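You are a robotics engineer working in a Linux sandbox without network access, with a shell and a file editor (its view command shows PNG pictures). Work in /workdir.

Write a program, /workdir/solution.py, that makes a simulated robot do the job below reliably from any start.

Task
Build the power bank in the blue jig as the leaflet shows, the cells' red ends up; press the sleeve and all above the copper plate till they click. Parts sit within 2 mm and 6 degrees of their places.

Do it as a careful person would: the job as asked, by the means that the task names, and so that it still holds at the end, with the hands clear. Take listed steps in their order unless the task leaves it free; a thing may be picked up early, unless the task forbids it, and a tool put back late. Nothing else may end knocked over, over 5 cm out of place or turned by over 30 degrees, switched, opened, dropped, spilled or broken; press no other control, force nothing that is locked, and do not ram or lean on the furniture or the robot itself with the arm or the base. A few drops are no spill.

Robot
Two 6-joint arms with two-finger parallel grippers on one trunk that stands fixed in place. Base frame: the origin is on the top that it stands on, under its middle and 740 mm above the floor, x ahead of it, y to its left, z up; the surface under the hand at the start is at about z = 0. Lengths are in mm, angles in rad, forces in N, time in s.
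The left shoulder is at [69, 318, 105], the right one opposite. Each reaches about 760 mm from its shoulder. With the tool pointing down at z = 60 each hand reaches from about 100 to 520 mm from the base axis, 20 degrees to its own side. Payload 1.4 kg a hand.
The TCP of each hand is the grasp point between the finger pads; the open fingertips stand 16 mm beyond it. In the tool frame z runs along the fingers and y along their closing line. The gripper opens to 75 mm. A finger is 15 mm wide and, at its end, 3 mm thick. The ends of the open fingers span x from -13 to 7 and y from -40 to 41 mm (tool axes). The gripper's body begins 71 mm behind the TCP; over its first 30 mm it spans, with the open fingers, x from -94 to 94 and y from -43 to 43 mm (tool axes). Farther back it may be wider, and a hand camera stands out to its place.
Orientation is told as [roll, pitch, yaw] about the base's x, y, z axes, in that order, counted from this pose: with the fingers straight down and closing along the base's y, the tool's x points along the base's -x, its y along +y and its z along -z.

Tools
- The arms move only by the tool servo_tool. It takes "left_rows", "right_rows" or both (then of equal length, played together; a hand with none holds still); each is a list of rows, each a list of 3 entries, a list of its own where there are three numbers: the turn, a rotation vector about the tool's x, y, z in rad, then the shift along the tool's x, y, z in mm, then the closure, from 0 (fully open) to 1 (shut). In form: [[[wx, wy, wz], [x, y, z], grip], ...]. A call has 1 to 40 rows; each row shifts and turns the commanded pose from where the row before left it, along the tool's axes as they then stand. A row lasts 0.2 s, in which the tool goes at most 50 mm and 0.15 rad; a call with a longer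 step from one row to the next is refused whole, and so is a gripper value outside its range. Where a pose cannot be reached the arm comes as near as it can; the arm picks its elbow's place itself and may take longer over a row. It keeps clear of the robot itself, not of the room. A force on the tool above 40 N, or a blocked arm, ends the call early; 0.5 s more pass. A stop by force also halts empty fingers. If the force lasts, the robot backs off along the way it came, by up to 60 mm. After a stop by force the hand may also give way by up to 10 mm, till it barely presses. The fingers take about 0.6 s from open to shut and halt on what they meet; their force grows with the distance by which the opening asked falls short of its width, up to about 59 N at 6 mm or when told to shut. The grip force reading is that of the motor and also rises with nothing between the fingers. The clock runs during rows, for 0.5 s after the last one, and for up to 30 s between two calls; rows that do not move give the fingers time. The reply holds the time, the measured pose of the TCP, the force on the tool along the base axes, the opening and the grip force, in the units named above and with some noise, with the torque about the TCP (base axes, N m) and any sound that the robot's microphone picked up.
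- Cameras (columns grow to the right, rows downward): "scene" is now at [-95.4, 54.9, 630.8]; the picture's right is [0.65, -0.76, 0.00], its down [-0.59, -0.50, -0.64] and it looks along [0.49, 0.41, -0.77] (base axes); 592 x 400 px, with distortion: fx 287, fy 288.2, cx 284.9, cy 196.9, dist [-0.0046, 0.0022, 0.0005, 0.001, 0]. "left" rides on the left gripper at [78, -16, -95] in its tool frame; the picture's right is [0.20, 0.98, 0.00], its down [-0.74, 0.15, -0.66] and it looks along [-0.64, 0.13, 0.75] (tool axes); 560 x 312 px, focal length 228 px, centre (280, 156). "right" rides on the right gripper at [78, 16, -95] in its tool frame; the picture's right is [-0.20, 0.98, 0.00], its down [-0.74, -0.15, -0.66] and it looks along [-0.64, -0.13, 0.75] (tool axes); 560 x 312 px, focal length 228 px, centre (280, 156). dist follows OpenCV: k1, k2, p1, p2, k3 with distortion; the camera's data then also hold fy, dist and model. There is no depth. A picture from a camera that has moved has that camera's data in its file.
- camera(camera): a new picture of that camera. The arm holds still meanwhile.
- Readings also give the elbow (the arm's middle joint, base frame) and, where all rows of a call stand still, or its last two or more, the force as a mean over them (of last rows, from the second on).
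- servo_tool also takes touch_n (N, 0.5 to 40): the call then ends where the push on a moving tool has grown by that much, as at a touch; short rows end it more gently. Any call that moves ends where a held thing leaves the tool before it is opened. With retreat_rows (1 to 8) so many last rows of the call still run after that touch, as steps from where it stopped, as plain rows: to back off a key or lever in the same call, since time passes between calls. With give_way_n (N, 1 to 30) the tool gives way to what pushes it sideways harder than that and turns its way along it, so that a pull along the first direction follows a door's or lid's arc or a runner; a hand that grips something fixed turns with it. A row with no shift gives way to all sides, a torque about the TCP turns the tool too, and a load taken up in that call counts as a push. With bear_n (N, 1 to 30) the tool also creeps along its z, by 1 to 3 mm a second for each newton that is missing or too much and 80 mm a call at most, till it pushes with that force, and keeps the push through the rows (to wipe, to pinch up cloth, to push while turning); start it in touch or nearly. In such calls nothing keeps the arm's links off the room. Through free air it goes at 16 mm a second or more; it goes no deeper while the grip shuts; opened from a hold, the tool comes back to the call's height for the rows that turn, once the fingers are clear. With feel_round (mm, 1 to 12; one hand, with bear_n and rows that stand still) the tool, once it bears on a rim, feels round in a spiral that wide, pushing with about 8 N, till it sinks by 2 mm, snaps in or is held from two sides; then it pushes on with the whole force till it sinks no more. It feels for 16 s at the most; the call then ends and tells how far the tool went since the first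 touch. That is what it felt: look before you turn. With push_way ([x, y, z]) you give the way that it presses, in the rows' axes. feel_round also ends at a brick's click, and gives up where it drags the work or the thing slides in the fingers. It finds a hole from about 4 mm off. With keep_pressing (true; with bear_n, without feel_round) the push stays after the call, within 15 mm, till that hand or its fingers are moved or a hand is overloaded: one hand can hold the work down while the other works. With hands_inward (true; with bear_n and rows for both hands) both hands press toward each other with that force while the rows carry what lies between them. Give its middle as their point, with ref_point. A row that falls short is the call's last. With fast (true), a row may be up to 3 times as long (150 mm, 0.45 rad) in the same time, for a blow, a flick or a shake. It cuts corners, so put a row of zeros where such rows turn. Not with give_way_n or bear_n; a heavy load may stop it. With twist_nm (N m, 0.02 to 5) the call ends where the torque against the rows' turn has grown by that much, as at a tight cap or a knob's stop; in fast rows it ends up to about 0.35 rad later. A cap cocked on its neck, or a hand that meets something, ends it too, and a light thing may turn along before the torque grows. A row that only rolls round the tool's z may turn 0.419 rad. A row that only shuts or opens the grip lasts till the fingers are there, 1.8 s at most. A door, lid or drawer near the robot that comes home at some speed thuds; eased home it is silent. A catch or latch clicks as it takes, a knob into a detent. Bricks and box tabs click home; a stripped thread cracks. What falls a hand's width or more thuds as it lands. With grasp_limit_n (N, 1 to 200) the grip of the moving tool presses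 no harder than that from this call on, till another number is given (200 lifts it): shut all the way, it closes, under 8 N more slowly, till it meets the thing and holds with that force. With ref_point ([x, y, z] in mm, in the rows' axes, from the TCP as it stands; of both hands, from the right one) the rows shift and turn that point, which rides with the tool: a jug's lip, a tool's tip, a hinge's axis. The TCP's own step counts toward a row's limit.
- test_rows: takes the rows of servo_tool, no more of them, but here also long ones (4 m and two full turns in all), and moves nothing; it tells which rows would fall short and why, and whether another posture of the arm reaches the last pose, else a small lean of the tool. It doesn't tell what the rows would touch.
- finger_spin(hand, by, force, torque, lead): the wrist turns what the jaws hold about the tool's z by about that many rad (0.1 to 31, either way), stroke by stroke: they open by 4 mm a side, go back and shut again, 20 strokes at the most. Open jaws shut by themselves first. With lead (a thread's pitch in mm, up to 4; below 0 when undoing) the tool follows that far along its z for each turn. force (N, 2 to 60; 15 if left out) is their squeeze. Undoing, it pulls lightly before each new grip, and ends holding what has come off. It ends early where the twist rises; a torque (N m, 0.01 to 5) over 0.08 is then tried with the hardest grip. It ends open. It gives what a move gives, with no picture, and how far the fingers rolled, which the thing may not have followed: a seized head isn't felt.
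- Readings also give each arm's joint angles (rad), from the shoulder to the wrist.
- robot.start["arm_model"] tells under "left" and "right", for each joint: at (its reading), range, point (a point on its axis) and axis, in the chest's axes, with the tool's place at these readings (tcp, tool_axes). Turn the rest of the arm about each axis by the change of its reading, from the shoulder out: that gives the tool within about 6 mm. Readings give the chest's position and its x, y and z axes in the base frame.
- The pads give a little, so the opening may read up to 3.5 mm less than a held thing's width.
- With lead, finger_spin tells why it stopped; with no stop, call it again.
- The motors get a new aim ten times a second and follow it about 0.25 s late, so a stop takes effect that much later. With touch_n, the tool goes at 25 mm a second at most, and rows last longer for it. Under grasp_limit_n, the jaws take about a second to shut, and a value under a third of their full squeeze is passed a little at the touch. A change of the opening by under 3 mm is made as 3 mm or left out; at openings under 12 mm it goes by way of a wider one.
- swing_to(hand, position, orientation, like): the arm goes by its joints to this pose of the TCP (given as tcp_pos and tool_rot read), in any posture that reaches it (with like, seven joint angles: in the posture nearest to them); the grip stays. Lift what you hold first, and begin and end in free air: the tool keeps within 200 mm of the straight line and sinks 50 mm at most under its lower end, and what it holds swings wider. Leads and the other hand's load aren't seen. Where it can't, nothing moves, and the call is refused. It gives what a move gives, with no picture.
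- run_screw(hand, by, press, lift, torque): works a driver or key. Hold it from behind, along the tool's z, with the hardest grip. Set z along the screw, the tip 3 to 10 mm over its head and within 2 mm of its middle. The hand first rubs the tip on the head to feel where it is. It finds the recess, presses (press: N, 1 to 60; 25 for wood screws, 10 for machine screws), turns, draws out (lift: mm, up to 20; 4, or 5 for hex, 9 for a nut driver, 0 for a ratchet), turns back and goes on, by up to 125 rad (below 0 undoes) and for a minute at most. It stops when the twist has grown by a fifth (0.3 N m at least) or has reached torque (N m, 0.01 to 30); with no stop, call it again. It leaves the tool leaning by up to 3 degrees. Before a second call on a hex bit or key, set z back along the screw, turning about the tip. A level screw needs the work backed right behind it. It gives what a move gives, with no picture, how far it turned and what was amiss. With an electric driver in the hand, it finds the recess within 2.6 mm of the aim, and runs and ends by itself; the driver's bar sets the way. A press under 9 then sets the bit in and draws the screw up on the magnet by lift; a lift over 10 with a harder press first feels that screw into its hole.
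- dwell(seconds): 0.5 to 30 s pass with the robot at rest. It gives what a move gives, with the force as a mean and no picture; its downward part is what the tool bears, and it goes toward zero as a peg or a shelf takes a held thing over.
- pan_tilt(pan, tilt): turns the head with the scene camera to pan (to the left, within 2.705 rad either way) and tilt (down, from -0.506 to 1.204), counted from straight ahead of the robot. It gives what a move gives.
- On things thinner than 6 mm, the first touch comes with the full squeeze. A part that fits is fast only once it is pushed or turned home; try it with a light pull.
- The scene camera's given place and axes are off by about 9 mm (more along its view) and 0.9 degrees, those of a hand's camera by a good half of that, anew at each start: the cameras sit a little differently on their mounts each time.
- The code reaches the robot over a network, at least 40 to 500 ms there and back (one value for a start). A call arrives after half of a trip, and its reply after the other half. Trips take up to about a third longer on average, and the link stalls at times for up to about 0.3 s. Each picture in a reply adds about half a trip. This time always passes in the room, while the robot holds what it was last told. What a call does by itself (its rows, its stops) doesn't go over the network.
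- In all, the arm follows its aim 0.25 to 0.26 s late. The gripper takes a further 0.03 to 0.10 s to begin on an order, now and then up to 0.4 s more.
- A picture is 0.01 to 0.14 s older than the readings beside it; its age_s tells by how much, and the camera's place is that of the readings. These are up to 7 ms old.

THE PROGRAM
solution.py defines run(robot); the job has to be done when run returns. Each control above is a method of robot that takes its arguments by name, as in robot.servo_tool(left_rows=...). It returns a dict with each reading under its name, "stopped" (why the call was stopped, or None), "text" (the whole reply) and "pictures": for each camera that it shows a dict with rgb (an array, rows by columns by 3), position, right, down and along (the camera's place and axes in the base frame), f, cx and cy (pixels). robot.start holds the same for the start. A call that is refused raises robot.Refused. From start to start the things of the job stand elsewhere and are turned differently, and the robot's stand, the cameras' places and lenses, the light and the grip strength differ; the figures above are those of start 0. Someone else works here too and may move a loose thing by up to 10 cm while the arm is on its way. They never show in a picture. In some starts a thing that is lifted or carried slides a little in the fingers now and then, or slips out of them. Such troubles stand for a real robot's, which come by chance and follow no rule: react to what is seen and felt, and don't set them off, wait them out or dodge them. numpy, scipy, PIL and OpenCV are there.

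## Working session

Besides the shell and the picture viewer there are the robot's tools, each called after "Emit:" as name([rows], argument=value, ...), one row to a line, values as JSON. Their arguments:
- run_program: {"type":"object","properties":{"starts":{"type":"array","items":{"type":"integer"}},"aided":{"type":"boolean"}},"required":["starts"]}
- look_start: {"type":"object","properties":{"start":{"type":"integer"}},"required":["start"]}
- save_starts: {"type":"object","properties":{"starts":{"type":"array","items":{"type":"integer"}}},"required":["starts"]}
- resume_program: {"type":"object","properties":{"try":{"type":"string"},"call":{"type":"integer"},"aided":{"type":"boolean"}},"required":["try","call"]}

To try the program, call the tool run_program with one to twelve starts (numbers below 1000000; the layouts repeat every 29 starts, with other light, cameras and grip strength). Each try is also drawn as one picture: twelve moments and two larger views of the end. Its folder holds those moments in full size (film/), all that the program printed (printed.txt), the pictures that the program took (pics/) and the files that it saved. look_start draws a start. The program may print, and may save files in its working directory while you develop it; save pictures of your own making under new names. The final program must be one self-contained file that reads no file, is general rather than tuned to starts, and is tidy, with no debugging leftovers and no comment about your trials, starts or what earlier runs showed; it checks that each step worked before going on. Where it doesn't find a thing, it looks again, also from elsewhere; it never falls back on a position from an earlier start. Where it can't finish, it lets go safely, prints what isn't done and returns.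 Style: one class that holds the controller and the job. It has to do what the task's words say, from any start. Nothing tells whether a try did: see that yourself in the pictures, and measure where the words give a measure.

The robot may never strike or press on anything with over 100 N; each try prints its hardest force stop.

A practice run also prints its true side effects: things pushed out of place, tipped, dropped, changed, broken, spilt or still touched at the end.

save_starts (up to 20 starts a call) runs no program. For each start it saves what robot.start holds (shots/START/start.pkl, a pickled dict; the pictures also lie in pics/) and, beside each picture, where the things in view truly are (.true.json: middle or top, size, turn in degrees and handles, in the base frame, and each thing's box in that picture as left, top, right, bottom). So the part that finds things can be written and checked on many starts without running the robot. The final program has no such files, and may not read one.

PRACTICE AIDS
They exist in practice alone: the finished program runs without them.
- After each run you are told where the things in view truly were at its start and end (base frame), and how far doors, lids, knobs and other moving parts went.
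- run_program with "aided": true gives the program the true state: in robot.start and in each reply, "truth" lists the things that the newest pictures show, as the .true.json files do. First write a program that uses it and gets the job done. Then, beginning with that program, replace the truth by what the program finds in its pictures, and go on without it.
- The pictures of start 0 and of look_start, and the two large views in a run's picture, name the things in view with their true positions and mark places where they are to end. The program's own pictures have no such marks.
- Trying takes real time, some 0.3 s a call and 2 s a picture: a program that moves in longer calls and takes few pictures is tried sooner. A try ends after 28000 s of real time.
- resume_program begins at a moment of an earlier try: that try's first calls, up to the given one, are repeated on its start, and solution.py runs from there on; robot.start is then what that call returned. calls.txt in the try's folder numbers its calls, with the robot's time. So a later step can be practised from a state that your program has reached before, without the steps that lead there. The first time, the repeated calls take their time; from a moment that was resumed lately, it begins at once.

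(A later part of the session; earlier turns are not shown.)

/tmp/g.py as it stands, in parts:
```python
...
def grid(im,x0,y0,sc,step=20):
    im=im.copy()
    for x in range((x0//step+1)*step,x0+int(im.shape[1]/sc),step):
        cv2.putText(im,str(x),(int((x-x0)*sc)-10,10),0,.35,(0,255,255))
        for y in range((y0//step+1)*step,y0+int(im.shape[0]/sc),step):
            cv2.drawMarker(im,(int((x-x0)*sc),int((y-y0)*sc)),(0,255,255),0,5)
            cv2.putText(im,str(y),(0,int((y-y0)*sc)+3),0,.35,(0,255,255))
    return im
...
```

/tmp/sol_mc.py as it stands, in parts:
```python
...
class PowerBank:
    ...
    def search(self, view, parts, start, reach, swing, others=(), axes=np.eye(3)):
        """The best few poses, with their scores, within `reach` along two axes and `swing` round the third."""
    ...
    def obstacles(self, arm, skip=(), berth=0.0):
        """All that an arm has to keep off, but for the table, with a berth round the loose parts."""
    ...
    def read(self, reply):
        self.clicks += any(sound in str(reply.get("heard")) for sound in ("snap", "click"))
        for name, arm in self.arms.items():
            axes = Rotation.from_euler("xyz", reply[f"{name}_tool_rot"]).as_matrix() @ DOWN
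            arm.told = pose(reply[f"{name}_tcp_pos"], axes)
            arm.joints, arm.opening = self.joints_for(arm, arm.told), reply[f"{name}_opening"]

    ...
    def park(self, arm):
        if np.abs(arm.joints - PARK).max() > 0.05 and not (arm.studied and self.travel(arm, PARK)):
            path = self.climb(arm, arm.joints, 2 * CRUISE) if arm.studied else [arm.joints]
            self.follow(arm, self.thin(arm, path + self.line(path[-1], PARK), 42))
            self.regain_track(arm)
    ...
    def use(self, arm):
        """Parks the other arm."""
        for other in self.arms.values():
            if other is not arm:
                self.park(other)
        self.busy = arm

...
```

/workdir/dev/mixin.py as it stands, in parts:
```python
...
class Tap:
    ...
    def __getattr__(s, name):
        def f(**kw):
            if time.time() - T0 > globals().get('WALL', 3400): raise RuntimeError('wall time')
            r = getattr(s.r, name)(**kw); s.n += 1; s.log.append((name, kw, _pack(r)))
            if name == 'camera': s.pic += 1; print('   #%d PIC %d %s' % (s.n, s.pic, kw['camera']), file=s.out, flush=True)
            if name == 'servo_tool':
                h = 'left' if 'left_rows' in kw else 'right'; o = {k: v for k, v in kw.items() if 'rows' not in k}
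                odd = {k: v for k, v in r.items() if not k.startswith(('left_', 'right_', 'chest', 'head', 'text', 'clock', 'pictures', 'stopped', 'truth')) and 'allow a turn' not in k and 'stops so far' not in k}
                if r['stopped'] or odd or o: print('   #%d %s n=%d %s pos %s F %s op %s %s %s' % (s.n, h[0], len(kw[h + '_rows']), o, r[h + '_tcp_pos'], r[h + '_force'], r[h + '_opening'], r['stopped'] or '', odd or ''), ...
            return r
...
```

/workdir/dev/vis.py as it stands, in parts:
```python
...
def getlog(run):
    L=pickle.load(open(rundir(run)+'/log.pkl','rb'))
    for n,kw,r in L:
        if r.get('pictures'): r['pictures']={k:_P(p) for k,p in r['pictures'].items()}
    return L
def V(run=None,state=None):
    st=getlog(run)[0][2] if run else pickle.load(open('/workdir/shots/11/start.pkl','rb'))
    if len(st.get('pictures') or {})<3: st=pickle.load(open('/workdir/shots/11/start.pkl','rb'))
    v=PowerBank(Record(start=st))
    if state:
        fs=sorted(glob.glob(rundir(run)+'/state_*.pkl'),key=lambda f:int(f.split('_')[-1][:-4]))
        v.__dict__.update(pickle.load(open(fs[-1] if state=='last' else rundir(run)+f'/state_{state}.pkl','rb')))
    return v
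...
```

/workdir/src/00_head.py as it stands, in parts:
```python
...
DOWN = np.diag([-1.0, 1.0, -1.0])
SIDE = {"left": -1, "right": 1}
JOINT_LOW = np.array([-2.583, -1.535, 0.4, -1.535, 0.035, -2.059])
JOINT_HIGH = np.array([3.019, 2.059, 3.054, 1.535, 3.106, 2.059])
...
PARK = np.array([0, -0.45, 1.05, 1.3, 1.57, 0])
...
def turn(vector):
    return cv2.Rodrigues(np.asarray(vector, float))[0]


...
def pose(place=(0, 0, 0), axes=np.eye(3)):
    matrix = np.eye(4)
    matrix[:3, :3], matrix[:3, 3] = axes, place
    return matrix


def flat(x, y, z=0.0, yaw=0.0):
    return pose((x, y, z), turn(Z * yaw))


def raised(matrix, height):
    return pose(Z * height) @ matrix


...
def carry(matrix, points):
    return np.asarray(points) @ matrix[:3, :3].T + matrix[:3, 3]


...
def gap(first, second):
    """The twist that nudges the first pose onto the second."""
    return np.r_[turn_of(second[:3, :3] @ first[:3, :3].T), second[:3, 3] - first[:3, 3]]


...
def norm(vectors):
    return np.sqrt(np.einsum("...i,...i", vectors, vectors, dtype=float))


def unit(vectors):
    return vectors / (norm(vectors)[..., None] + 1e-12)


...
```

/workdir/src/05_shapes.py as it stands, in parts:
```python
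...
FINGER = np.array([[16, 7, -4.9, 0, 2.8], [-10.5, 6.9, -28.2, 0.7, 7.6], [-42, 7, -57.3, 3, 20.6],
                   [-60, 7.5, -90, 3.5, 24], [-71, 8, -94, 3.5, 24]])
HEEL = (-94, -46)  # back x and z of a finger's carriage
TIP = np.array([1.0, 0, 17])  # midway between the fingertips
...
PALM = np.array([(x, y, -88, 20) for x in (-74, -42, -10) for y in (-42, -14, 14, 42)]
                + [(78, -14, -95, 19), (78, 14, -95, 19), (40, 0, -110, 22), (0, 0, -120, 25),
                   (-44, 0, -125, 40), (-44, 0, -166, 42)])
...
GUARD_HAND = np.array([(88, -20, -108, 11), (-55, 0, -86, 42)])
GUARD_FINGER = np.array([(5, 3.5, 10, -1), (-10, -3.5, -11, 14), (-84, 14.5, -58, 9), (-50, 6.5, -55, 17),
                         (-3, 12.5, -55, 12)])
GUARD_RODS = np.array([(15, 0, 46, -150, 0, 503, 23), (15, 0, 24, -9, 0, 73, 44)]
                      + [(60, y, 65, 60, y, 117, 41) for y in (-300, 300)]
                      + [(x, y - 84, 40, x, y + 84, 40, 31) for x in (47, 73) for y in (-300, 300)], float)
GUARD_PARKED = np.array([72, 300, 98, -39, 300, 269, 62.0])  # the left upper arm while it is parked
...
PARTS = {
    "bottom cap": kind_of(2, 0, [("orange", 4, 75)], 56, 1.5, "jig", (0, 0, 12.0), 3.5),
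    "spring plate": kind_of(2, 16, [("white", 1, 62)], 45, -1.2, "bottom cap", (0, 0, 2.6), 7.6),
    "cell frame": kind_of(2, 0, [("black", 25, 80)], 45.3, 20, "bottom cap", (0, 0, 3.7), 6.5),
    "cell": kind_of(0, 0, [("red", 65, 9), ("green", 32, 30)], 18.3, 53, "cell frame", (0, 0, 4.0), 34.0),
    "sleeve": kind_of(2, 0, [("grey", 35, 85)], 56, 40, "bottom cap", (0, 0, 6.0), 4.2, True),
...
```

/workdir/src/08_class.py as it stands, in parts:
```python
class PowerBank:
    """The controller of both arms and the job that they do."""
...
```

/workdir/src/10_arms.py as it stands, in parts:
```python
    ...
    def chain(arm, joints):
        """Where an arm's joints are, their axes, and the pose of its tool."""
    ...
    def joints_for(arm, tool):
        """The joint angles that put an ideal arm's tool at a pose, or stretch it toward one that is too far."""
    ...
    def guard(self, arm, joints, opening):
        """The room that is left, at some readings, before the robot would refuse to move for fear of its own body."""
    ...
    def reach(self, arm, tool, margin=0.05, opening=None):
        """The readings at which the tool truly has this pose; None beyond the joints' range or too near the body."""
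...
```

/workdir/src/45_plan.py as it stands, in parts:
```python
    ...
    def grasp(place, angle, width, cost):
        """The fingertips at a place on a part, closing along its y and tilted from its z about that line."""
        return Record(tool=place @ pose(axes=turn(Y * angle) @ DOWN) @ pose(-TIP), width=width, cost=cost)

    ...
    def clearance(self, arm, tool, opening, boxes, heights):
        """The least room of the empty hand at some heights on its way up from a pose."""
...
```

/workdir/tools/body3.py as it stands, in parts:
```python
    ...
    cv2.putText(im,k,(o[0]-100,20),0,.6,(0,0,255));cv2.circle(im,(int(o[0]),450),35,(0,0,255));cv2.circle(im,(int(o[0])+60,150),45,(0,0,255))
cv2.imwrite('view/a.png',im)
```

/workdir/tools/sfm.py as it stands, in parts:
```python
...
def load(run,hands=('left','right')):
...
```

```bash
cd /workdir && sed -n 18,75p src/00_head.py; grep -n "def lifted" -B2 -A40 src/30_motion.py | cut -d- -f2- | cut -c1-180; grep -n "def glide" -A14 src/30_motion.py | cut -d- -f2- | cut -c1-180
```

```text
JOINT_LOW = np.array([-2.583, -1.535, 0.4, -1.535, 0.035, -2.059])
JOINT_HIGH = np.array([3.019, 2.059, 3.054, 1.535, 3.106, 2.059])
LINKS = np.array([[20, 0, 0], [0, 0, 264], [-60, 0, 245], [0, 0, 74], [0, 0, 0], [44, 0, 166.35]])
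# An arm's errors: six joint offsets, four joints' sag under the hand, the whole arm's shift,
# the camera's turn and the camera's shift.
ERRORS = 19
ERROR_MEAN = np.r_[np.zeros(6), np.radians([0.12, 0, 0.5, 0.5]), np.zeros(9)]
ERROR_SPREAD = np.r_[np.radians([1.5, 1.5, 1.5, 3, 2.5, 2.5, 0.1, 0.1, 0.15, 0.25]), 13, 10, 8,
                     np.radians([0.5] * 3), 5, 5, 5]
JOINT_PLAY = np.radians([0.11, 0.08, 0.08, 0.1, 0.1, 0.1])
PARK = np.array([0, -0.45, 1.05, 1.3, 1.57, 0])
CRUISE = 80  # above every loose thing
FRICTION = np.radians(0.2)  # by which a joint trails its command
STIFFNESS = np.array([80, 80, 80, 10, 10, 10]) * 1000  # N mm to the rad


def turn(vector):
    return cv2.Rodrigues(np.asarray(vector, float))[0]


def turn_of(matrix):
    return Rotation.from_matrix(matrix[:3, :3]).as_rotvec()


def pose(place=(0, 0, 0), axes=np.eye(3)):
    matrix = np.eye(4)
    matrix[:3, :3], matrix[:3, 3] = axes, place
    return matrix


def flat(x, y, z=0.0, yaw=0.0):
    return pose((x, y, z), turn(Z * yaw))


def raised(matrix, height):
    return pose(Z * height) @ matrix


def inverse(matrix):
    return pose(-matrix[:3, :3].T @ matrix[:3, 3], matrix[:3, :3].T)


def carry(matrix, points):
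    return np.asarray(points) @ matrix[:3, :3].T + matrix[:3, 3]


def nudge(matrix, twist):
    """Turns a pose about its own origin by twist[:3] and shifts it by twist[3:]."""
    return pose(matrix[:3, 3] + twist[3:], turn(twist[:3]) @ matrix[:3, :3])


def gap(first, second):
    """The twist that nudges the first pose onto the second."""
    return np.r_[turn_of(second[:3, :3] @ first[:3, :3].T), second[:3, 3] - first[:3, 3]]


def yaw_of(matrix):
    return np.arctan2(matrix[1, 0], matrix[0, 0])
        return 2 * np.trace(levers @ self.doubt[arm.slot:, arm.slot:][:13, :13] @ levers.T) ** 0.5

108:    def lifted(self, arm, tool, height, opening=None):
        """The tool's pose higher up, leaning and shifting as far as it must; None if there is no such pose."""
        outward = (tool[:3, 3] - arm.base) * (1, 1, 0)
        lean, shift = (0.04, -1.5) if norm(outward) > 190 else (0.025, 2.5)
        ways = [np.r_[np.cross(unit(outward), Z) * lean, shift * unit(outward)], np.r_[0, 0, 0, 2, 0, 0]]
        leaned = (nudge(raised(tool, height), k * way) for k in range(max(8, int(height / 1.5))) for way in ways[:1 + (k > 0)])
        return next((place for place in leaned if self.reach(arm, place, 0.01, opening) is not None), None)

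    def lowest(self, arm, joints):
        balls = self.balls_of(arm, joints, arm.opening, arm.held)
        return (balls[:, 2] - balls[:, 3]).min()

    def climb(self, arm, joints, height):
        """Readings that raise the hand till all of it and of its load is above a height, as far as it can."""
        path, tool = [joints], self.tool_at(arm, joints)
        while (missing := height - self.lowest(arm, path[-1])) >= 1 and len(path) < 25:
            tool = self.lifted(arm, tool, min(missing, 12))
            if tool is None:
                break
            path.append(self.reach(arm, tool, 0.01))
        return path

    @staticmethod
    def line(start, end):
        """Readings evenly spaced from one posture to another, the first left out."""
        count = int(np.abs((end - start) * (1, 1, 0.8, 0.6, 0.5, 0.5)).max() / 0.015) + 1
        return list(np.linspace(start, end, count + 1)[1:])

    def thin(self, arm, path, step):
        """As few readings of a path as keep each row under a step; the first is left out."""
        tools = [self.chain(arm, joints)[2] for joints in path]
        kept, last = [], tools[0]
        for joints, tool, following in zip(path[1:], tools[1:], tools[2:]):
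            twist = gap(last, following)
            if max(norm(twist[:3]) * 320, norm(twist[3:])) > step:
                kept, last = kept + [joints], tool
        return kept + path[1:][-1:]

    def route(self, arm, goal):
        """A free path to a posture: up, across above all loose things and down. None if there is none."""
        boxes, slop = self.obstacles(arm), min(self.slop(arm), 30)
236:    def glide(self, arm, tool, step=10.0, **options):
        """Takes the tool straight to a true pose; False if that is out of reach or it is stopped."""
        start = self.tool_at(arm, arm.goal)
        twist = gap(start, tool)
        count = int(max(norm(twist[:3]) * 150, norm(twist[3:])) / step) + 1
        path = [self.reach(arm, nudge(start, twist * k / count), 0.0) for k in range(1, count + 1)]
        return all(joints is not None for joints in path) and self.follow(arm, path, **options)

    def set_fingers(self, arm, opening, **options):
        arm.grip = float(np.clip(1 - opening / 75, 0, 1))
        return self.servo(arm, [arm.order], **options)

    def travel(self, arm, goal):
        """Takes the arm to a posture by a free path; False if there is none or it is stopped."""
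        path = self.route(arm, goal)
```

```bash
cd /workdir && cat dev/vis.py | head -40; ls runs/036_start179/*.pkl | tail -4; sed -n 1,17p src/00_head.py; grep -n "^GUARD\|^PALM\|^HEEL\|^TIP\|^FINGER" -A2 src/0*.py | cut -c1-220
```

```text
import sys,pickle,numpy as np,cv2,glob,os,time
exec(''.join(open(f).read() for f in sorted(glob.glob('/workdir/src/[0-9]*.py'))))
np.set_printoptions(precision=2,suppress=True,linewidth=170)
I4=np.eye(4)
VERB=[0]
def _say(self,*a):
    if VERB[0]: print(*[round(float(x),2) if isinstance(x,(float,np.floating)) else x for x in a])
PowerBank.say=_say;PowerBank.show=lambda *a:None;PowerBank.mark=lambda s,t:None
def rundir(run): return glob.glob(f'/workdir/runs/{run}*')[0]
class _P(dict):
    def __getitem__(s,k): return cv2.imdecode(s['png'],1) if k=='rgb' and dict.get(s,'rgb') is None else dict.__getitem__(s,k)
def getlog(run):
    L=pickle.load(open(rundir(run)+'/log.pkl','rb'))
    for n,kw,r in L:
        if r.get('pictures'): r['pictures']={k:_P(p) for k,p in r['pictures'].items()}
    return L
def V(run=None,state=None):
    st=getlog(run)[0][2] if run else pickle.load(open('/workdir/shots/11/start.pkl','rb'))
    if len(st.get('pictures') or {})<3: st=pickle.load(open('/workdir/shots/11/start.pkl','rb'))
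    v=PowerBank(Record(start=st))
    if state:
        fs=sorted(glob.glob(rundir(run)+'/state_*.pkl'),key=lambda f:int(f.split('_')[-1][:-4]))
        v.__dict__.update(pickle.load(open(fs[-1] if state=='last' else rundir(run)+f'/state_{state}.pkl','rb')))
    return v
def loadviews(v,run,scene=False,only=None):
    L=getlog(run);last=L[0][2];out=[];k=0
    for n,kw,r in L:
        if 'clock' in r: last=r
        if n=='camera':
            k+=1
            if only and k not in only: continue
            for h,p in r['pictures'].items():
                if h=='scene' and not scene: continue
                w=v.view_of(h,p);w.name=f'{run[:3]}/{k}';w.k=k;w.truth=r.get('truth')
                if h!='scene':
                    arm=v.arms[h];w.joints=v.joints_for(arm,w.told@inverse(arm.mount));w.opening=last[h+'_opening'];v.place_view(w)
                out.append(w)
    return out
def overlay(v,view,fits,sc=3,pad=25,box=None,gam=.75,title='',dots=True,full=False):
    px=np.vstack(([] if full else [f.seen.pixels for f in fits if f.count]) or [np.array([[0,0],[599,399]])])
runs/036_start179/state_77.pkl
runs/036_start179/state_856.pkl
runs/036_start179/state_90.pkl
runs/036_start179/state_99.pkl
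"""Builds the power bank in the blue jig, as its leaflet shows.

The arms' readings are some degrees off, so the program first calibrates each arm on
pictures of the jig. From then on it finds every part by fitting a model of its edges
to the hand camera's picture, and guides part and seat together by the same means.
Lengths are in mm, angles in rad, poses are 4 x 4 matrices in the base frame.
"""
import itertools
from types import SimpleNamespace as Record

import cv2
import numpy as np
from scipy.spatial.transform import Rotation

X, Y, Z = np.eye(3)
DOWN = np.diag([-1.0, 1.0, -1.0])
SIDE = {"left": -1, "right": 1}
src/05_shapes.py:36:FINGER = np.array([[16, 7, -4.9, 0, 2.8], [-10.5, 6.9, -28.2, 0.7, 7.6], [-42, 7, -57.3, 3, 20.6],
src/05_shapes.py-37-                   [-60, 7.5, -90, 3.5, 24], [-71, 8, -94, 3.5, 24]])
src/05_shapes.py:38:HEEL = (-94, -46)  # back x and z of a finger's carriage
src/05_shapes.py:39:TIP = np.array([1.0, 0, 17])  # midway between the fingertips
src/05_shapes.py-40-# Balls that cover the rest of the hand: centre in the tool frame and radius.
src/05_shapes.py:41:PALM = np.array([(x, y, -88, 20) for x in (-74, -42, -10) for y in (-42, -14, 14, 42)]
src/05_shapes.py-42-                + [(78, -14, -95, 19), (78, 14, -95, 19), (40, 0, -110, 22), (0, 0, -120, 25),
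src/05_shapes.py-43-                   (-44, 0, -125, 40), (-44, 0, -166, 42)])
--
src/05_shapes.py:47:GUARD_HAND = np.array([(88, -20, -108, 11), (-55, 0, -86, 42)])
src/05_shapes.py:48:GUARD_FINGER = np.array([(5, 3.5, 10, -1), (-10, -3.5, -11, 14), (-84, 14.5, -58, 9), (-50, 6.5, -55, 17),
src/05_shapes.py-49-                         (-3, 12.5, -55, 12)])
src/05_shapes.py:50:GUARD_RODS = np.array([(15, 0, 46, -150, 0, 503, 23), (15, 0, 24, -9, 0, 73, 44)]
src/05_shapes.py-51-                      + [(60, y, 65, 60, y, 117, 41) for y in (-300, 300)]
src/05_shapes.py-52-                      + [(x, y - 84, 40, x, y + 84, 40, 31) for x in (47, 73) for y in (-300, 300)], float)
src/05_shapes.py:53:GUARD_PARKED = np.array([72, 300, 98, -39, 300, 269, 62.0])  # the left upper arm while it is parked
src/05_shapes.py-54-
src/05_shapes.py-55-# Each shape stands on z = 0 with its length along x.
```

```bash
cd /workdir && cat > /tmp/g5.py <<'E'
exec(open('dev/vis.py').read())
v=V('036_start179',481)
L=getlog('036_start179')
def detail(self,arm,joints,opening):
    points, ways, tool = self.chain(arm, joints)
    side, finger = SIDE[arm.name], GUARD_FINGER + (0, opening / 2, 0, 0)
    hand = np.vstack([GUARD_HAND * (1, -side, 1, 1), finger, finger * (1, -1, 1, 1)])
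    motor = points[4] - 45 * side * ways[4]
    centres, radii = np.vstack([points[3:5], motor, carry(tool, hand[:, :3])]), np.r_[45, 35, 52, hand[:, 3]]
    along = unit(points[2] - points[1]); inward = np.cross(ways[1], along)
    upper = np.r_[points[1] - 10 * inward - 3 * along, points[1] - 36 * inward + 200 * along, 57]
    rods = np.vstack([upper, GUARD_RODS, GUARD_PARKED * (1, side, 1, 1, side, 1, 1)])
    starts, ends, girths = np.split(rods[:, None], (3, 6), 2)
    shares = np.clip(((centres - starts) * (ends - starts)).sum(2) / norm(ends - starts) ** 2, 0, 1)
    rooms = norm(centres - starts - shares[..., None] * (ends - starts)) - radii - girths[..., 0]
    o=np.argsort(rooms.ravel())[:4]
    return [(tuple(map(int,np.unravel_index(k,rooms.shape))),round(rooms.ravel()[k],1)) for k in o], round((points[4] - points[0]) @ np.cross(ways[1], Z),1)
arm=v.arms['right']
print(arm.errors[:6]*57,arm.errors[10:13],arm.base)
for i in (539,541,549,551,560,569):
    r=L[i][2]; j=np.array(r['right_joint angles']); 
    t=pose(r['right_tcp_pos'],turn(Z*r['right_tool_rot'][2])@turn(Y*r['right_tool_rot'][1])@turn(X*r['right_tool_rot'][0])@DOWN)
    jj=v.joints_for(arm,t)
    print(i,r['right_tcp_pos'],t[:3,2],t[:3,0],jj,detail(v,arm,jj,r['right_opening']))
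thing=Record(name='indicator',pose=flat(75,-178,0))
res=[]
for arm in v.arms.values():
  boxes=v.obstacles(arm,[t for t in v.things if t.name=='indicator'])
  for tilt in range(-56,57,8):
    for roll in (0,-.21,.21,-.35,.35,-.5,.5):
      for yaw in range(0,360,15):
        g=v.grasp(pose((2.5*np.sign(tilt)*(abs(tilt)>32),0,PARTS['indicator'].tip+min(6*abs(np.sin(np.radians(tilt))),3))),np.radians(tilt),20,0)
        pv=Z*(PARTS['indicator'].tip+2)
        tool=flat(75,-178,0,np.radians(yaw))@pose(pv,turn(X*roll))@pose(-pv)@g.tool
        if min((carry(tool, PALM[:, :3])[:, 2] - PALM[:, 3]).min(), carry(tool, (HEEL[0], 0, HEEL[1]))[2]) < 0.5: continue
        m=[];ok=True
        for h in (-4,10,25):
            j=v.reach(arm,raised(tool,h),0.0,28)
            if j is None: ok=False;break
            m.append((v.guard(arm,j,28),min((j-JOINT_LOW).min(),(JOINT_HIGH-j).min())))
        if ok:
            m=np.min(m,0); c=v.clearance(arm,tool,28,boxes,(2.5,10,25,55,85))
            res.append((min(m[0],m[1]*200+3.5,c*3+3),arm.name,tilt,roll,yaw,m.round(2),round(c,1),tool[:3,2].round(2)))
res.sort(key=lambda r:-r[0])
print(len(res))
for r in res[:22]: print(r[1:])
E
python /tmp/g5.py
```

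```text
[ 0.61 -0.25  0.73 -1.68  2.12 -1.58] [-3.77  4.21  2.73] [  60. -300.    0.]
539 [80.9, -164.7, 111.9] [-0.4  -0.24 -0.88] [-0.07 -0.95  0.29] [ 1.18 -0.01  2.04  1.51  1.29 -0.32] ([((0, 3), np.float64(29.9)), ((7, 10), np.float64(43.8)), ((5, 10), np.float64(54.4)), ((7, 11), np.float64(54.6))], np.float64(235.5))
541 [80.8, -164.6, 111.9] [-0.4  -0.24 -0.88] [-0.07 -0.95  0.29] [ 1.17 -0.01  2.04  1.51  1.29 -0.32] ([((0, 3), np.float64(29.9)), ((7, 10), np.float64(43.8)), ((5, 10), np.float64(54.4)), ((7, 11), np.float64(54.6))], np.float64(235.3))
549 [78.3, -150.5, 107.7] [-0.2  -0.36 -0.91] [ 0.05 -0.93  0.36] [ 1.38  0.07  1.97  1.51  1.44 -0.23] ([((0, 3), np.float64(39.6)), ((2, 7), np.float64(52.0)), ((7, 10), np.float64(52.9)), ((1, 7), np.float64(55.1))], np.float64(255.4))
551 [74.5, -171.7, 65.6] [-0.23 -0.56 -0.8 ] [ 0.07 -0.83  0.56] [ 1.38  0.26  2.08  1.44  1.45 -0.22] ([((7, 10), np.float64(10.6)), ((5, 5), np.float64(14.2)), ((7, 5), np.float64(16.6)), ((7, 11), np.float64(20.1))], np.float64(262.3))
560 [74.7, -172.8, 65.4] [-0.22 -0.55 -0.8 ] [ 0.07 -0.83  0.55] [ 1.38  0.25  2.08  1.44  1.45 -0.23] ([((7, 10), np.float64(10.2)), ((5, 5), np.float64(13.2)), ((7, 5), np.float64(16.3)), ((7, 11), np.float64(19.2))], np.float64(260.6))
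569 [73.3, -172.1, 66.0] [-0.22 -0.56 -0.8 ] [ 0.07 -0.83  0.56] [ 1.39  0.26  2.08  1.44  1.45 -0.22] ([((7, 10), np.float64(10.1)), ((5, 5), np.float64(13.8)), ((7, 5), np.float64(16.8)), ((7, 11), np.float64(19.7))], np.float64(261.5))
9
('right', 24, 0.5, 90, array([6.1 , 0.16]), np.float64(2.2), array([-0.44, -0.41, -0.8 ]))
('right', 16, 0.5, 90, array([5.38, 0.22]), np.float64(2.2), array([-0.46, -0.28, -0.84]))
('right', 32, 0.21, 90, array([5.12, 0.17]), np.float64(3.6), array([-0.18, -0.53, -0.83]))
('right', 24, 0.35, 90, array([4.87, 0.21]), np.float64(4.4), array([-0.31, -0.41, -0.86]))
('right', 24, 0.21, 90, array([3.83, 0.23]), np.float64(6.6), array([-0.19, -0.41, -0.89]))
('right', 16, 0.35, 90, array([3.78, 0.27]), np.float64(4.4), array([-0.33, -0.28, -0.9 ]))
('right', 32, 0.35, 90, array([6.16, 0.14]), np.float64(-1.4), array([-0.29, -0.53, -0.8 ]))
('right', 32, 0.5, 75, array([4.46, 0.14]), np.float64(-6.5), array([-0.53, -0.41, -0.74]))
('right', 32, 0.5, 90, array([7.08, 0.1 ]), np.float64(-6.5), array([-0.41, -0.53, -0.74]))
```

```bash
cd /workdir && ls dev tools | tr '\n' ' '; grep -ln "test_rows" dev/*.py tools/*.py
```

```text
dev/e1.py
dev/x_probe.py
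```

```bash
cd /workdir && cat dev/x_probe.py; cat tools/guardchk.py | head -50; cat tools/build.py
```

```text
def _build(self):
    rng = np.random.default_rng(int(abs(self.robot.start['left_tcp_pos'][0]*977+self.robot.start['right_tcp_pos'][1]*131+self.robot.start['left_force'][0]*1e4)))
    for arm in self.arms.values(): self.park(arm)
    out = []
    t0 = time.time()
    while time.time() - t0 < SECS:
        arm = self.arms[rng.choice(['left', 'right'])]
        p = rng.uniform((-70, -430, 5), (230, 430, 170))
        ax = turn(unit(np.r_[rng.normal(size=2), 0]) * rng.uniform(0, 0.75) * rng.uniform(0.3, 1)) @ turn(Z * rng.uniform(-np.pi, np.pi)) @ DOWN
        q = self.joints_for(arm, pose(p, ax))
        if q is None or (q < JOINT_LOW + .03).any() or (q > JOINT_HIGH - .03).any(): continue
        fix = self.boxes([b for b in self.fixtures(arm)])
        if self.distances(fix, self.balls_of(arm, q, 30)).min() > 15 and rng.random() > 0.08: continue
        # free start: same heading, further out and higher
        ok = False
        for k in range(30):
            q0 = np.clip(q + rng.normal(0, 0.25, 6) * (1, 1, 1, 1, 0.5, 0.5), JOINT_LOW + .05, JOINT_HIGH - .05)
            b = self.balls_of(arm, q0, 30)
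            if self.distances(fix, b).min() > 45 and b[:, 2].min() > 20 and norm(self.chain(arm, q0)[0][4][:2] - arm.base[:2]) > 130: ok = True; break
        if not ok: continue
        hi = np.r_[q0[0] * rng.uniform(0.5, 1), rng.uniform(-0.4, 0.4), rng.uniform(0.6, 1.1), 1.2, q0[4:]]
        path = list(np.linspace(PARK, hi, 8)[1:]) + list(np.linspace(hi, q0, 6)[1:]) + list(np.linspace(q0, q, 29)[1:])
        if min(self.distances(fix, self.balls_of(arm, j, 30)).min() for j in path[2:12]) < 25: continue
        rows = []; o = arm.order
        for j in path:
            spin, shift = gap(o, self.chain(arm, j)[2]).reshape(2, 3) @ o[:3, :3]
            rows.append([spin.round(4).tolist(), shift.round(1).tolist(), 0.6]); o = o @ pose(rows[-1][1], turn(rows[-1][0]))
        try: r = self.robot.r.test_rows(**{arm.name + '_rows': rows})
        except self.robot.Refused as e: print(str(e)[:100]); continue
        out.append((arm.name, np.array(path), r['text']))
        if len(out) <= SHOW: print(r['text'][:900])
    pickle.dump(out, open('probe.pkl', 'wb')); print(len(out))
PowerBank.build = _build
SECS = 400; SHOW = 0
"""guardchk.py RUN...: the guard's value at executed postures (should be >0) and at refusals (should be <=0)"""
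exec(open('/workdir/dev/vis.py').read())
G=[];R=[]
for run in sys.argv[1:]:
    v=V();L=getlog(run)
    for i,(n,kw,r) in enumerate(L):
        if 'left_tcp_pos' not in r or n not in('servo_tool',): continue
        h='left' if 'left_rows' in kw else 'right';arm=v.arms[h];v.read(r);g=v.guard(arm,arm.joints,arm.opening)
        (R if any('out of reach' in k for k in r) else G).append((round(g,1),run[-2:],i,h[0],arm.joints.round(2)))
G.sort(key=lambda x:x[0]);print(len(G),[sum(x[0]<t for x in G) for t in(-5,0,3.5,10)]);[print(x) for x in G[:8]];print('refused',[x[0] for x in R])
"""build.py [final] [resume=RUN:CALL] [extra.py]"""
import sys,glob
s=''.join(open(f).read() for f in sorted(glob.glob('/workdir/src/[0-9]*.py')))
a=sys.argv[1:]
if 'final' in a:
    import re
    s=re.sub(r'(?m)^ *self\.(say|mark|show)\(.*\n','',s)
else:
    s+=open('/workdir/dev/mixin.py').read()
    for o in a:
        if o.startswith('resume='):
            r,c=o[7:].split(':');s+=f"\nSTATE={glob.glob('/workdir/runs/'+r+'*')[0]+'/state_'+c+'.pkl'!r};CALL0={c}\n"
        if o.startswith('upto='): s+=f'\nUPTO={o[5:]}\n'
        if o.endswith('.py'): s+='\n'+open(o).read()
open('/workdir/solution.py','w').write(s);compile(s,'s','exec');print(len(s.splitlines()),'lines')
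```

```bash
cd /workdir && cat > dev/x_probe2.py <<'E'
def _build(self):
    rng = np.random.default_rng(5)
    for arm in self.arms.values(): self.park(arm)
    out = []
    t0 = time.time()
    while time.time() - t0 < SECS:
        arm = self.arms[rng.choice(['left', 'right'])]; s = SIDE[arm.name]
        p = rng.uniform((30, -215, 0), (115, -180, 60)) * (1, s, 1)
        ax = turn(unit(np.r_[rng.normal(size=2), 0]) * rng.uniform(0.15, 0.75)) @ turn(Z * rng.uniform(-np.pi, np.pi)) @ DOWN
        tool = pose(p, ax) @ pose(-TIP)
        q = self.joints_for(arm, tool)
        if (q < JOINT_LOW + .03).any() or (q > JOINT_HIGH - .03).any() or not -12 < self.guard(arm, q, 30) < 2: continue
        way = unit(np.array([rng.uniform(-0.2, 0.8), s * rng.uniform(0.5, 1), rng.uniform(-0.2, 1)]))
        line = [self.joints_for(arm, pose(way * d) @ tool) for d in np.r_[40, 30, np.linspace(24, -6, 26)]]
        if any((j < JOINT_LOW + .02).any() or (j > JOINT_HIGH - .02).any() for j in line) or self.guard(arm, line[0], 30) < 22: continue
        q0 = line[0]
        hi = np.r_[q0[0] * 0.8, 0.0, 1.2, 1.2, q0[4:]]
        path = list(np.linspace(PARK, hi, 7)[1:]) + list(np.linspace(hi, q0, 7)[1:-1]) + line
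        if min(self.guard(arm, j, 30) for j in path[1:12]) < 15: continue
        rows = []; o = arm.order
        for j in path:
            spin, shift = gap(o, self.chain(arm, j)[2]).reshape(2, 3) @ o[:3, :3]
            rows.append([spin.round(5).tolist(), shift.round(2).tolist(), 0.6]); o = o @ pose(rows[-1][1], turn(rows[-1][0]))
        try: r = self.robot.r.test_rows(**{arm.name + '_rows': rows})
        except self.robot.Refused as e: print(str(e)[:100]); continue
        out.append((arm.name, np.array(path), r['text']))
    pickle.dump(out, open('probe.pkl', 'wb')); print(len(out)); print(out[0][2][:700])
PowerBank.build = _build
SECS = 150
E
sed -i "s/globals().get('WALL', 3400)/globals().get('WALL', 4500)/" dev/mixin.py; python tools/build.py dev/x_probe2.py
```

```text
2540 lines
```

Emit:
run_program(starts=[179], aided=true)

```text
start 179: the program ran to its end; ended at 27 s after 156 calls; force stops 0; side effects: none; picture: runs/037_start179/film.png
truly, at the start (base frame, mm): bottom cap middle [347.0, 61.0, 5.0], turned -96.0 degrees; spring plate middle [252.0, -175.0, 18.0], turned -94.0 degrees; cell frame middle [146.0, -45.0, 38.0], turned 63.0 degrees; round cell middle [175.0, 241.0, 33.0], turned 179.0 degrees; round cell middle [337.0, 227.0, 33.0], turned -104.0 degrees; round cell middle [261.0, 88.0, 33.0], turned -86.0 degrees; round cell middle [335.0, 292.0, 33.0], turned 147.0 degrees; round cell middle [62.0, 105.0, 33.0], turned 31.0 degrees; round cell middle [135.0, 159.0, 33.0], turned 42.0 degrees; round cell middle [405.0, 265.0, 33.0], turned -35.0 degrees; round cell middle [197.0, 86.0, 33.0], turned 152.0 degrees; copper contact plate middle [329.0, -180.0, 21.0], turned -94.0 degrees; outer sleeve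 middle [427.0, 186.0, 33.0], turned -33.0 degrees; charging board middle [407.0, -185.0, 21.0], turned -94.0 degrees; charge indicator middle [75.0, -178.0, 6.0], turned 19.0 degrees; torch module middle [525.0, -196.0, 6.0], turned 123.0 degrees
truly, at the end (base frame, mm): bottom cap middle [347.0, 61.0, 5.0], turned -96.0 degrees; spring plate middle [252.0, -175.0, 18.0], turned -94.0 degrees; cell frame middle [146.0, -45.0, 38.0], turned 63.0 degrees; round cell middle [175.0, 241.0, 33.0], turned 179.0 degrees; round cell middle [337.0, 227.0, 33.0], turned -104.0 degrees; round cell middle [261.0, 88.0, 33.0], turned -86.0 degrees; round cell middle [335.0, 292.0, 33.0], turned 147.0 degrees; round cell middle [62.0, 105.0, 33.0], turned 31.0 degrees; round cell middle [135.0, 159.0, 33.0], turned 42.0 degrees; round cell middle [405.0, 265.0, 33.0], turned -35.0 degrees; round cell middle [197.0, 86.0, 33.0], turned 152.0 degrees; copper contact plate middle [329.0, -180.0, 21.0], turned -94.0 degrees; outer sleeve middle [427.0, 186.0, 33.0], turned -33.0 degrees; charging board middle [407.0, -185.0, 21.0], turned -94.0 degrees; charge indicator middle [75.0, -178.0, 6.0], turned 19.0 degrees; torch module middle [525.0, -196.0, 6.0], turned 123.0 degrees
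152
left hand would fall short: row 34, 35, 36, 37, 38, 39 (row 34: the arm would meet the robot's body; short by 4.0 mm and 0.0 rad; no clear posture reaches the last pose from here; it does with the tool turned by [-0.017, 0.244, -0.087] rad about the base axes)
```

```bash
cd /workdir && cat > /tmp/g6.py <<'E'
exec(open('dev/vis.py').read())
import re
v=V(); P=pickle.load(open('runs/037_start179/probe.pkl','rb'))
def rooms_of(self,arm,joints,opening,GF=GUARD_FINGER,GR=GUARD_RODS):
    points, ways, tool = self.chain(arm, joints)
    side, finger = SIDE[arm.name], GF + (0, opening / 2, 0, 0)
    hand = np.vstack([GUARD_HAND * (1, -side, 1, 1), finger, finger * (1, -1, 1, 1)])
    motor = points[4] - 45 * side * ways[4]
    centres, radii = np.vstack([points[3:5], motor, carry(tool, hand[:, :3])]), np.r_[45, 35, 52, hand[:, 3]]
    along = unit(points[2] - points[1]); inward = np.cross(ways[1], along)
    upper = np.r_[points[1] - 10 * inward - 3 * along, points[1] - 36 * inward + 200 * along, 57]
    rods = np.vstack([upper, GR, GUARD_PARKED * (1, side, 1, 1, side, 1, 1)])
    starts, ends, girths = np.split(rods[:, None], (3, 6), 2)
    shares = np.clip(((centres - starts) * (ends - starts)).sum(2) / norm(ends - starts) ** 2, 0, 1)
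    return norm(centres - starts - shares[..., None] * (ends - starts)) - radii - girths[..., 0]
B=[];F=[]
for name,path,text in P:
    arm=v.arms[name]
    m=re.search(r'short: row (\d+).*?\(row \d+: ([^;]*);',text)
    if not m: F.append((name,path[-1])); continue
    k=int(m.group(1))
    if 'body' not in m.group(2) or k<14: continue
    B.append((name,path[k-2],path[k-1]))
print(len(B),len(F))
if __name__=='__main__' and len(sys.argv)<2:
  o=[]
  for name,a,b in B:
    r=rooms_of(v,v.arms[name],(a+b)/2,30); k=np.unravel_index(r.argmin(),r.shape); t=v.chain(v.arms[name],b)[2]
    o.append((int(k[0]),int(k[1]),round(r.min(),1),carry(t,TIP).round(0),t[:3,2].round(1)))
  import collections
  g=collections.defaultdict(list)
  for x in o: g[(x[0]>4,x[1] if x[1]<5 else 5+(x[1]-5)%5)].append(x[2])
  for k in sorted(g): print(k,len(g[k]),np.percentile(g[k],[0,20,50,80,100]))
  print('free',np.percentile([rooms_of(v,v.arms[n],j,30).min() for n,j in F],[0,20,50,80,100]))
E
python /tmp/g6.py
```

```text
117 20
(False, 3) 7 [-5.6  -1.92 -0.1   1.24  2.2 ]
(False, 7) 2 [16.   16.48 17.2  17.92 18.4 ]
(False, 9) 6 [-8.4  1.9 15.  17.8 18.2]
(True, 5) 80 [-15.7   -1.84   5.55  12.6   24.3 ]
(True, 6) 22 [-13.2   -1.8    8.45  14.4   18.9 ]
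free [-16.53  -9.29  -5.05  -3.48  -1.2 ]
```

```bash
cd /workdir && cat > /tmp/g7.py <<'E'
sys_argv=1
import sys; sys.argv.append('x')
exec(open('/tmp/g6.py').read())
import matplotlib; matplotlib.use('Agg'); import matplotlib.pyplot as plt
fig,ax=plt.subplots(1,3,figsize=(16,6))
for name,a,b in B:
    t=v.chain(v.arms[name],(a+b)/2)[2]; s=SIDE[name]
    pts=carry(t,[(x,y,16) for x in(-4,7) for y in(-18,18)])*(1,s,1)
    p=pts[pts[:,1].argmin()]; c='r' if name=='right' else 'b'; d=-t[:3,2]*(1,s,1)*6
    ax[0].plot([p[1],p[1]+d[1]],[p[2],p[2]+d[2]],c,lw=.5);ax[0].plot(p[1],p[2],c+'.')
    ax[1].scatter(p[0],p[1],c=p[2],vmin=0,vmax=80,cmap='jet'); ax[2].scatter(p[0],p[2],c=p[1],vmin=-215,vmax=-170,cmap='jet')
for name,a in F:
    t=v.chain(v.arms[name],a)[2]; s=SIDE[name]
    pts=carry(t,[(x,y,16) for x in(-4,7) for y in(-18,18)])*(1,s,1);p=pts[pts[:,1].argmin()]
    ax[0].plot(p[1],p[2],'gx');ax[1].plot(p[0],p[1],'gx');ax[2].plot(p[0],p[2],'gx')
for a in ax:a.set_aspect('equal');a.grid()
plt.tight_layout();plt.savefig('view/a.png',dpi=80)
E
python /tmp/g7.py; grep -n '"foot"' src/*.py | cut -c1-250
```

```text
117 20
src/05_shapes.py:100:    "foot": [block("slate", 70.0, 200.0, 0, 3.0, corner=6.0)]
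src/05_shapes.py:133:BEARERS = ("jig", "bottom cap", "rack", "tray", "foot")  # on which small parts may lie
src/40_survey.py:16:        return posts + [(other.name, other.pose) for other in self.things if other is not thing and other.name not in ("tray", "foot")]
src/40_survey.py:64:                found = self.sight(view, thing, 20 if thing.name == "foot" else 3)
src/40_survey.py:95:            solid = thing.name not in BEARERS or thing.name == "foot" and colour == "black"
src/40_survey.py:461:            self.add("foot", pose(arm.base), 0.5, built=True, free=0.01)Traceback (most recent call last):
  File "/tmp/g7.py", line 4, in <module>
    import matplotlib; matplotlib.use('Agg'); import matplotlib.pyplot as plt
    ^^^^^^^^^^^^^^^^^
ModuleNotFoundError: No module named 'matplotlib'
```

View /workdir/view/a.png

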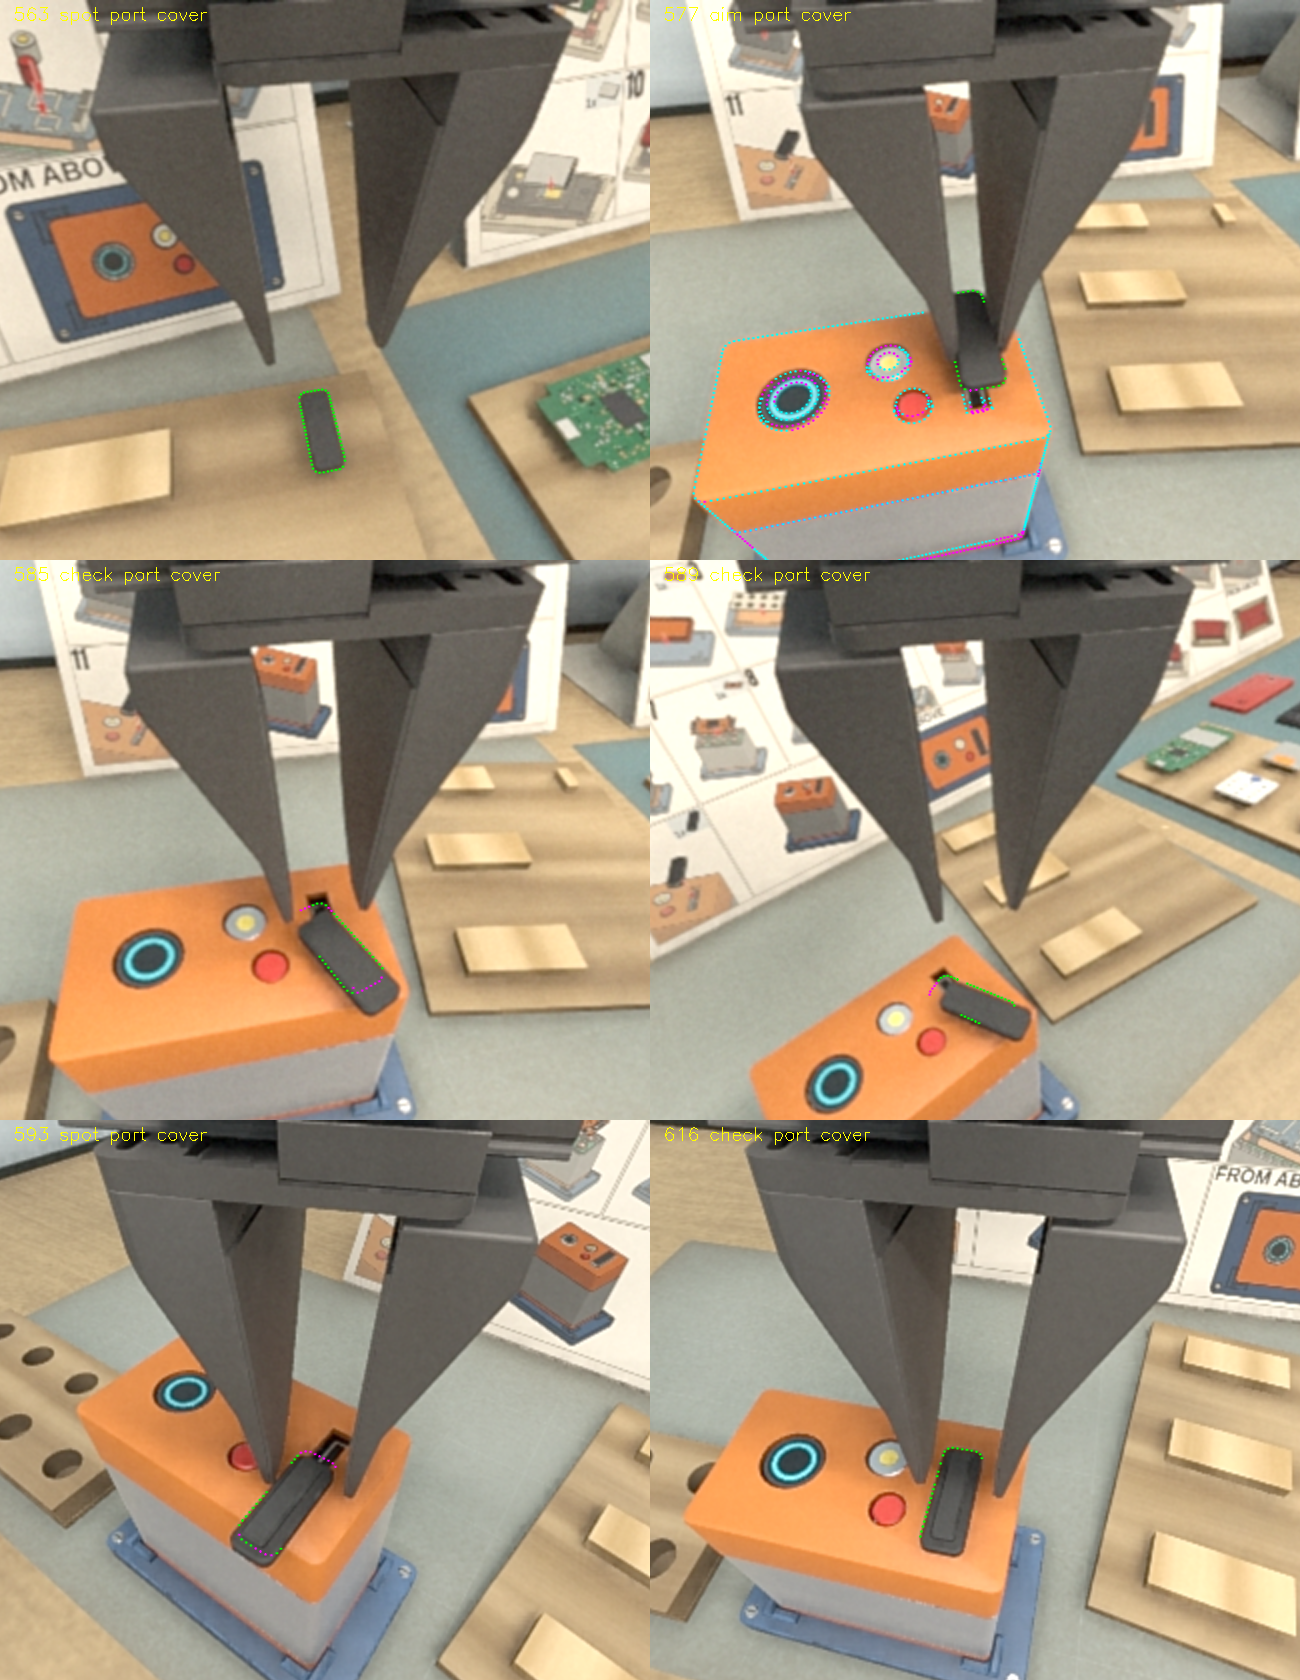

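```bash
cd /workdir && cat > /tmp/g7.py <<'E'
import sys; sys.argv.append('x')
exec(open('/tmp/g6.py').read())
from scipy.optimize import least_squares
def fpts(t,s):
    P=[(x,w*(15+y),z) for z,x1,x0,y0,y1 in FINGER for x in(x0,x1) for y in(y0,y1) for w in(-1,1)]
    P=np.array(P).reshape(5,-1,3); P=np.vstack([P[i]*(1-k)+P[i+1]*k for i in range(4) for k in (0,.25,.5,.75)])
    return carry(t,P)*(1,s,1)
S=[fpts(v.chain(v.arms[n],(a+b)/2)[2],SIDE[n]) for n,a,b in B if rooms_of(v,v.arms[n],b,30)[0].min()>4]
SF=[fpts(v.chain(v.arms[n],a)[2],SIDE[n]) for n,a in F]
def sd(p,P):
    c=np.array([p[0],-300,(p[3]+p[4])/2]);h=np.array([p[1],p[2],(p[4]-p[3])/2]);d=np.abs(P-c)-h
    return (norm(np.maximum(d,0))+np.minimum(d.max(1),0)).min()-p[5]
for p0 in ([60,35,100,0,60,10],[60,20,90,20,40,30],[60,35,100,0,20,20]):
    r=least_squares(lambda p:np.r_[[sd(p,P) for P in S],[min(sd(p,P),0) for P in SF]],p0,loss='soft_l1')
    print(r.x,np.percentile(r.fun[:len(S)],[0,10,50,90,100]),r.fun[len(S):].min())
im=np.full((500,1200,3),255,np.uint8)
for SS,col in((S,None),(SF,(0,200,0))):
  for P in SS:
    p=P[norm((P-(60,-215,35))*(.6,1,.6)).argmin()]
    c=col or (int(np.clip((p[0]-20)*3,0,255)),0,int(255-np.clip((p[0]-20)*3,0,255)))
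    cv2.circle(im,(int((p[1]+240)*5),int(480-p[2]*5)),4,c,-1)
    c=col or (int(np.clip(p[2]*3.5,0,255)),0,int(255-np.clip(p[2]*3.5,0,255)))
    cv2.circle(im,(int(500+p[0]*5),int(480-(p[1]+240)*5)),4,c,-1)
for k in range(0,1200,50): cv2.line(im,(k,0),(k,500),(200,200,200));cv2.line(im,(0,480-k),(1200,480-k),(200,200,200))
cv2.imwrite('view/a.png',im)
E
python /tmp/g7.py
```

```text
117 20
[  84.82  533.96  616.16 -414.82  535.12 -474.41] [-0.56 -0.5  -0.13  1.24 15.  ] -0.5347310472522508
[    92.67    -34.62     70.47  39187.64 -39068.07  39128.42] [-0.5  -0.41 -0.11  0.85 15.43] -0.46871750763239106
[ 60.31  77.41 141.92  59.01  60.57  -0.17] [-0.6  -0.54 -0.1   1.23 15.31] -0.605713110693197
```

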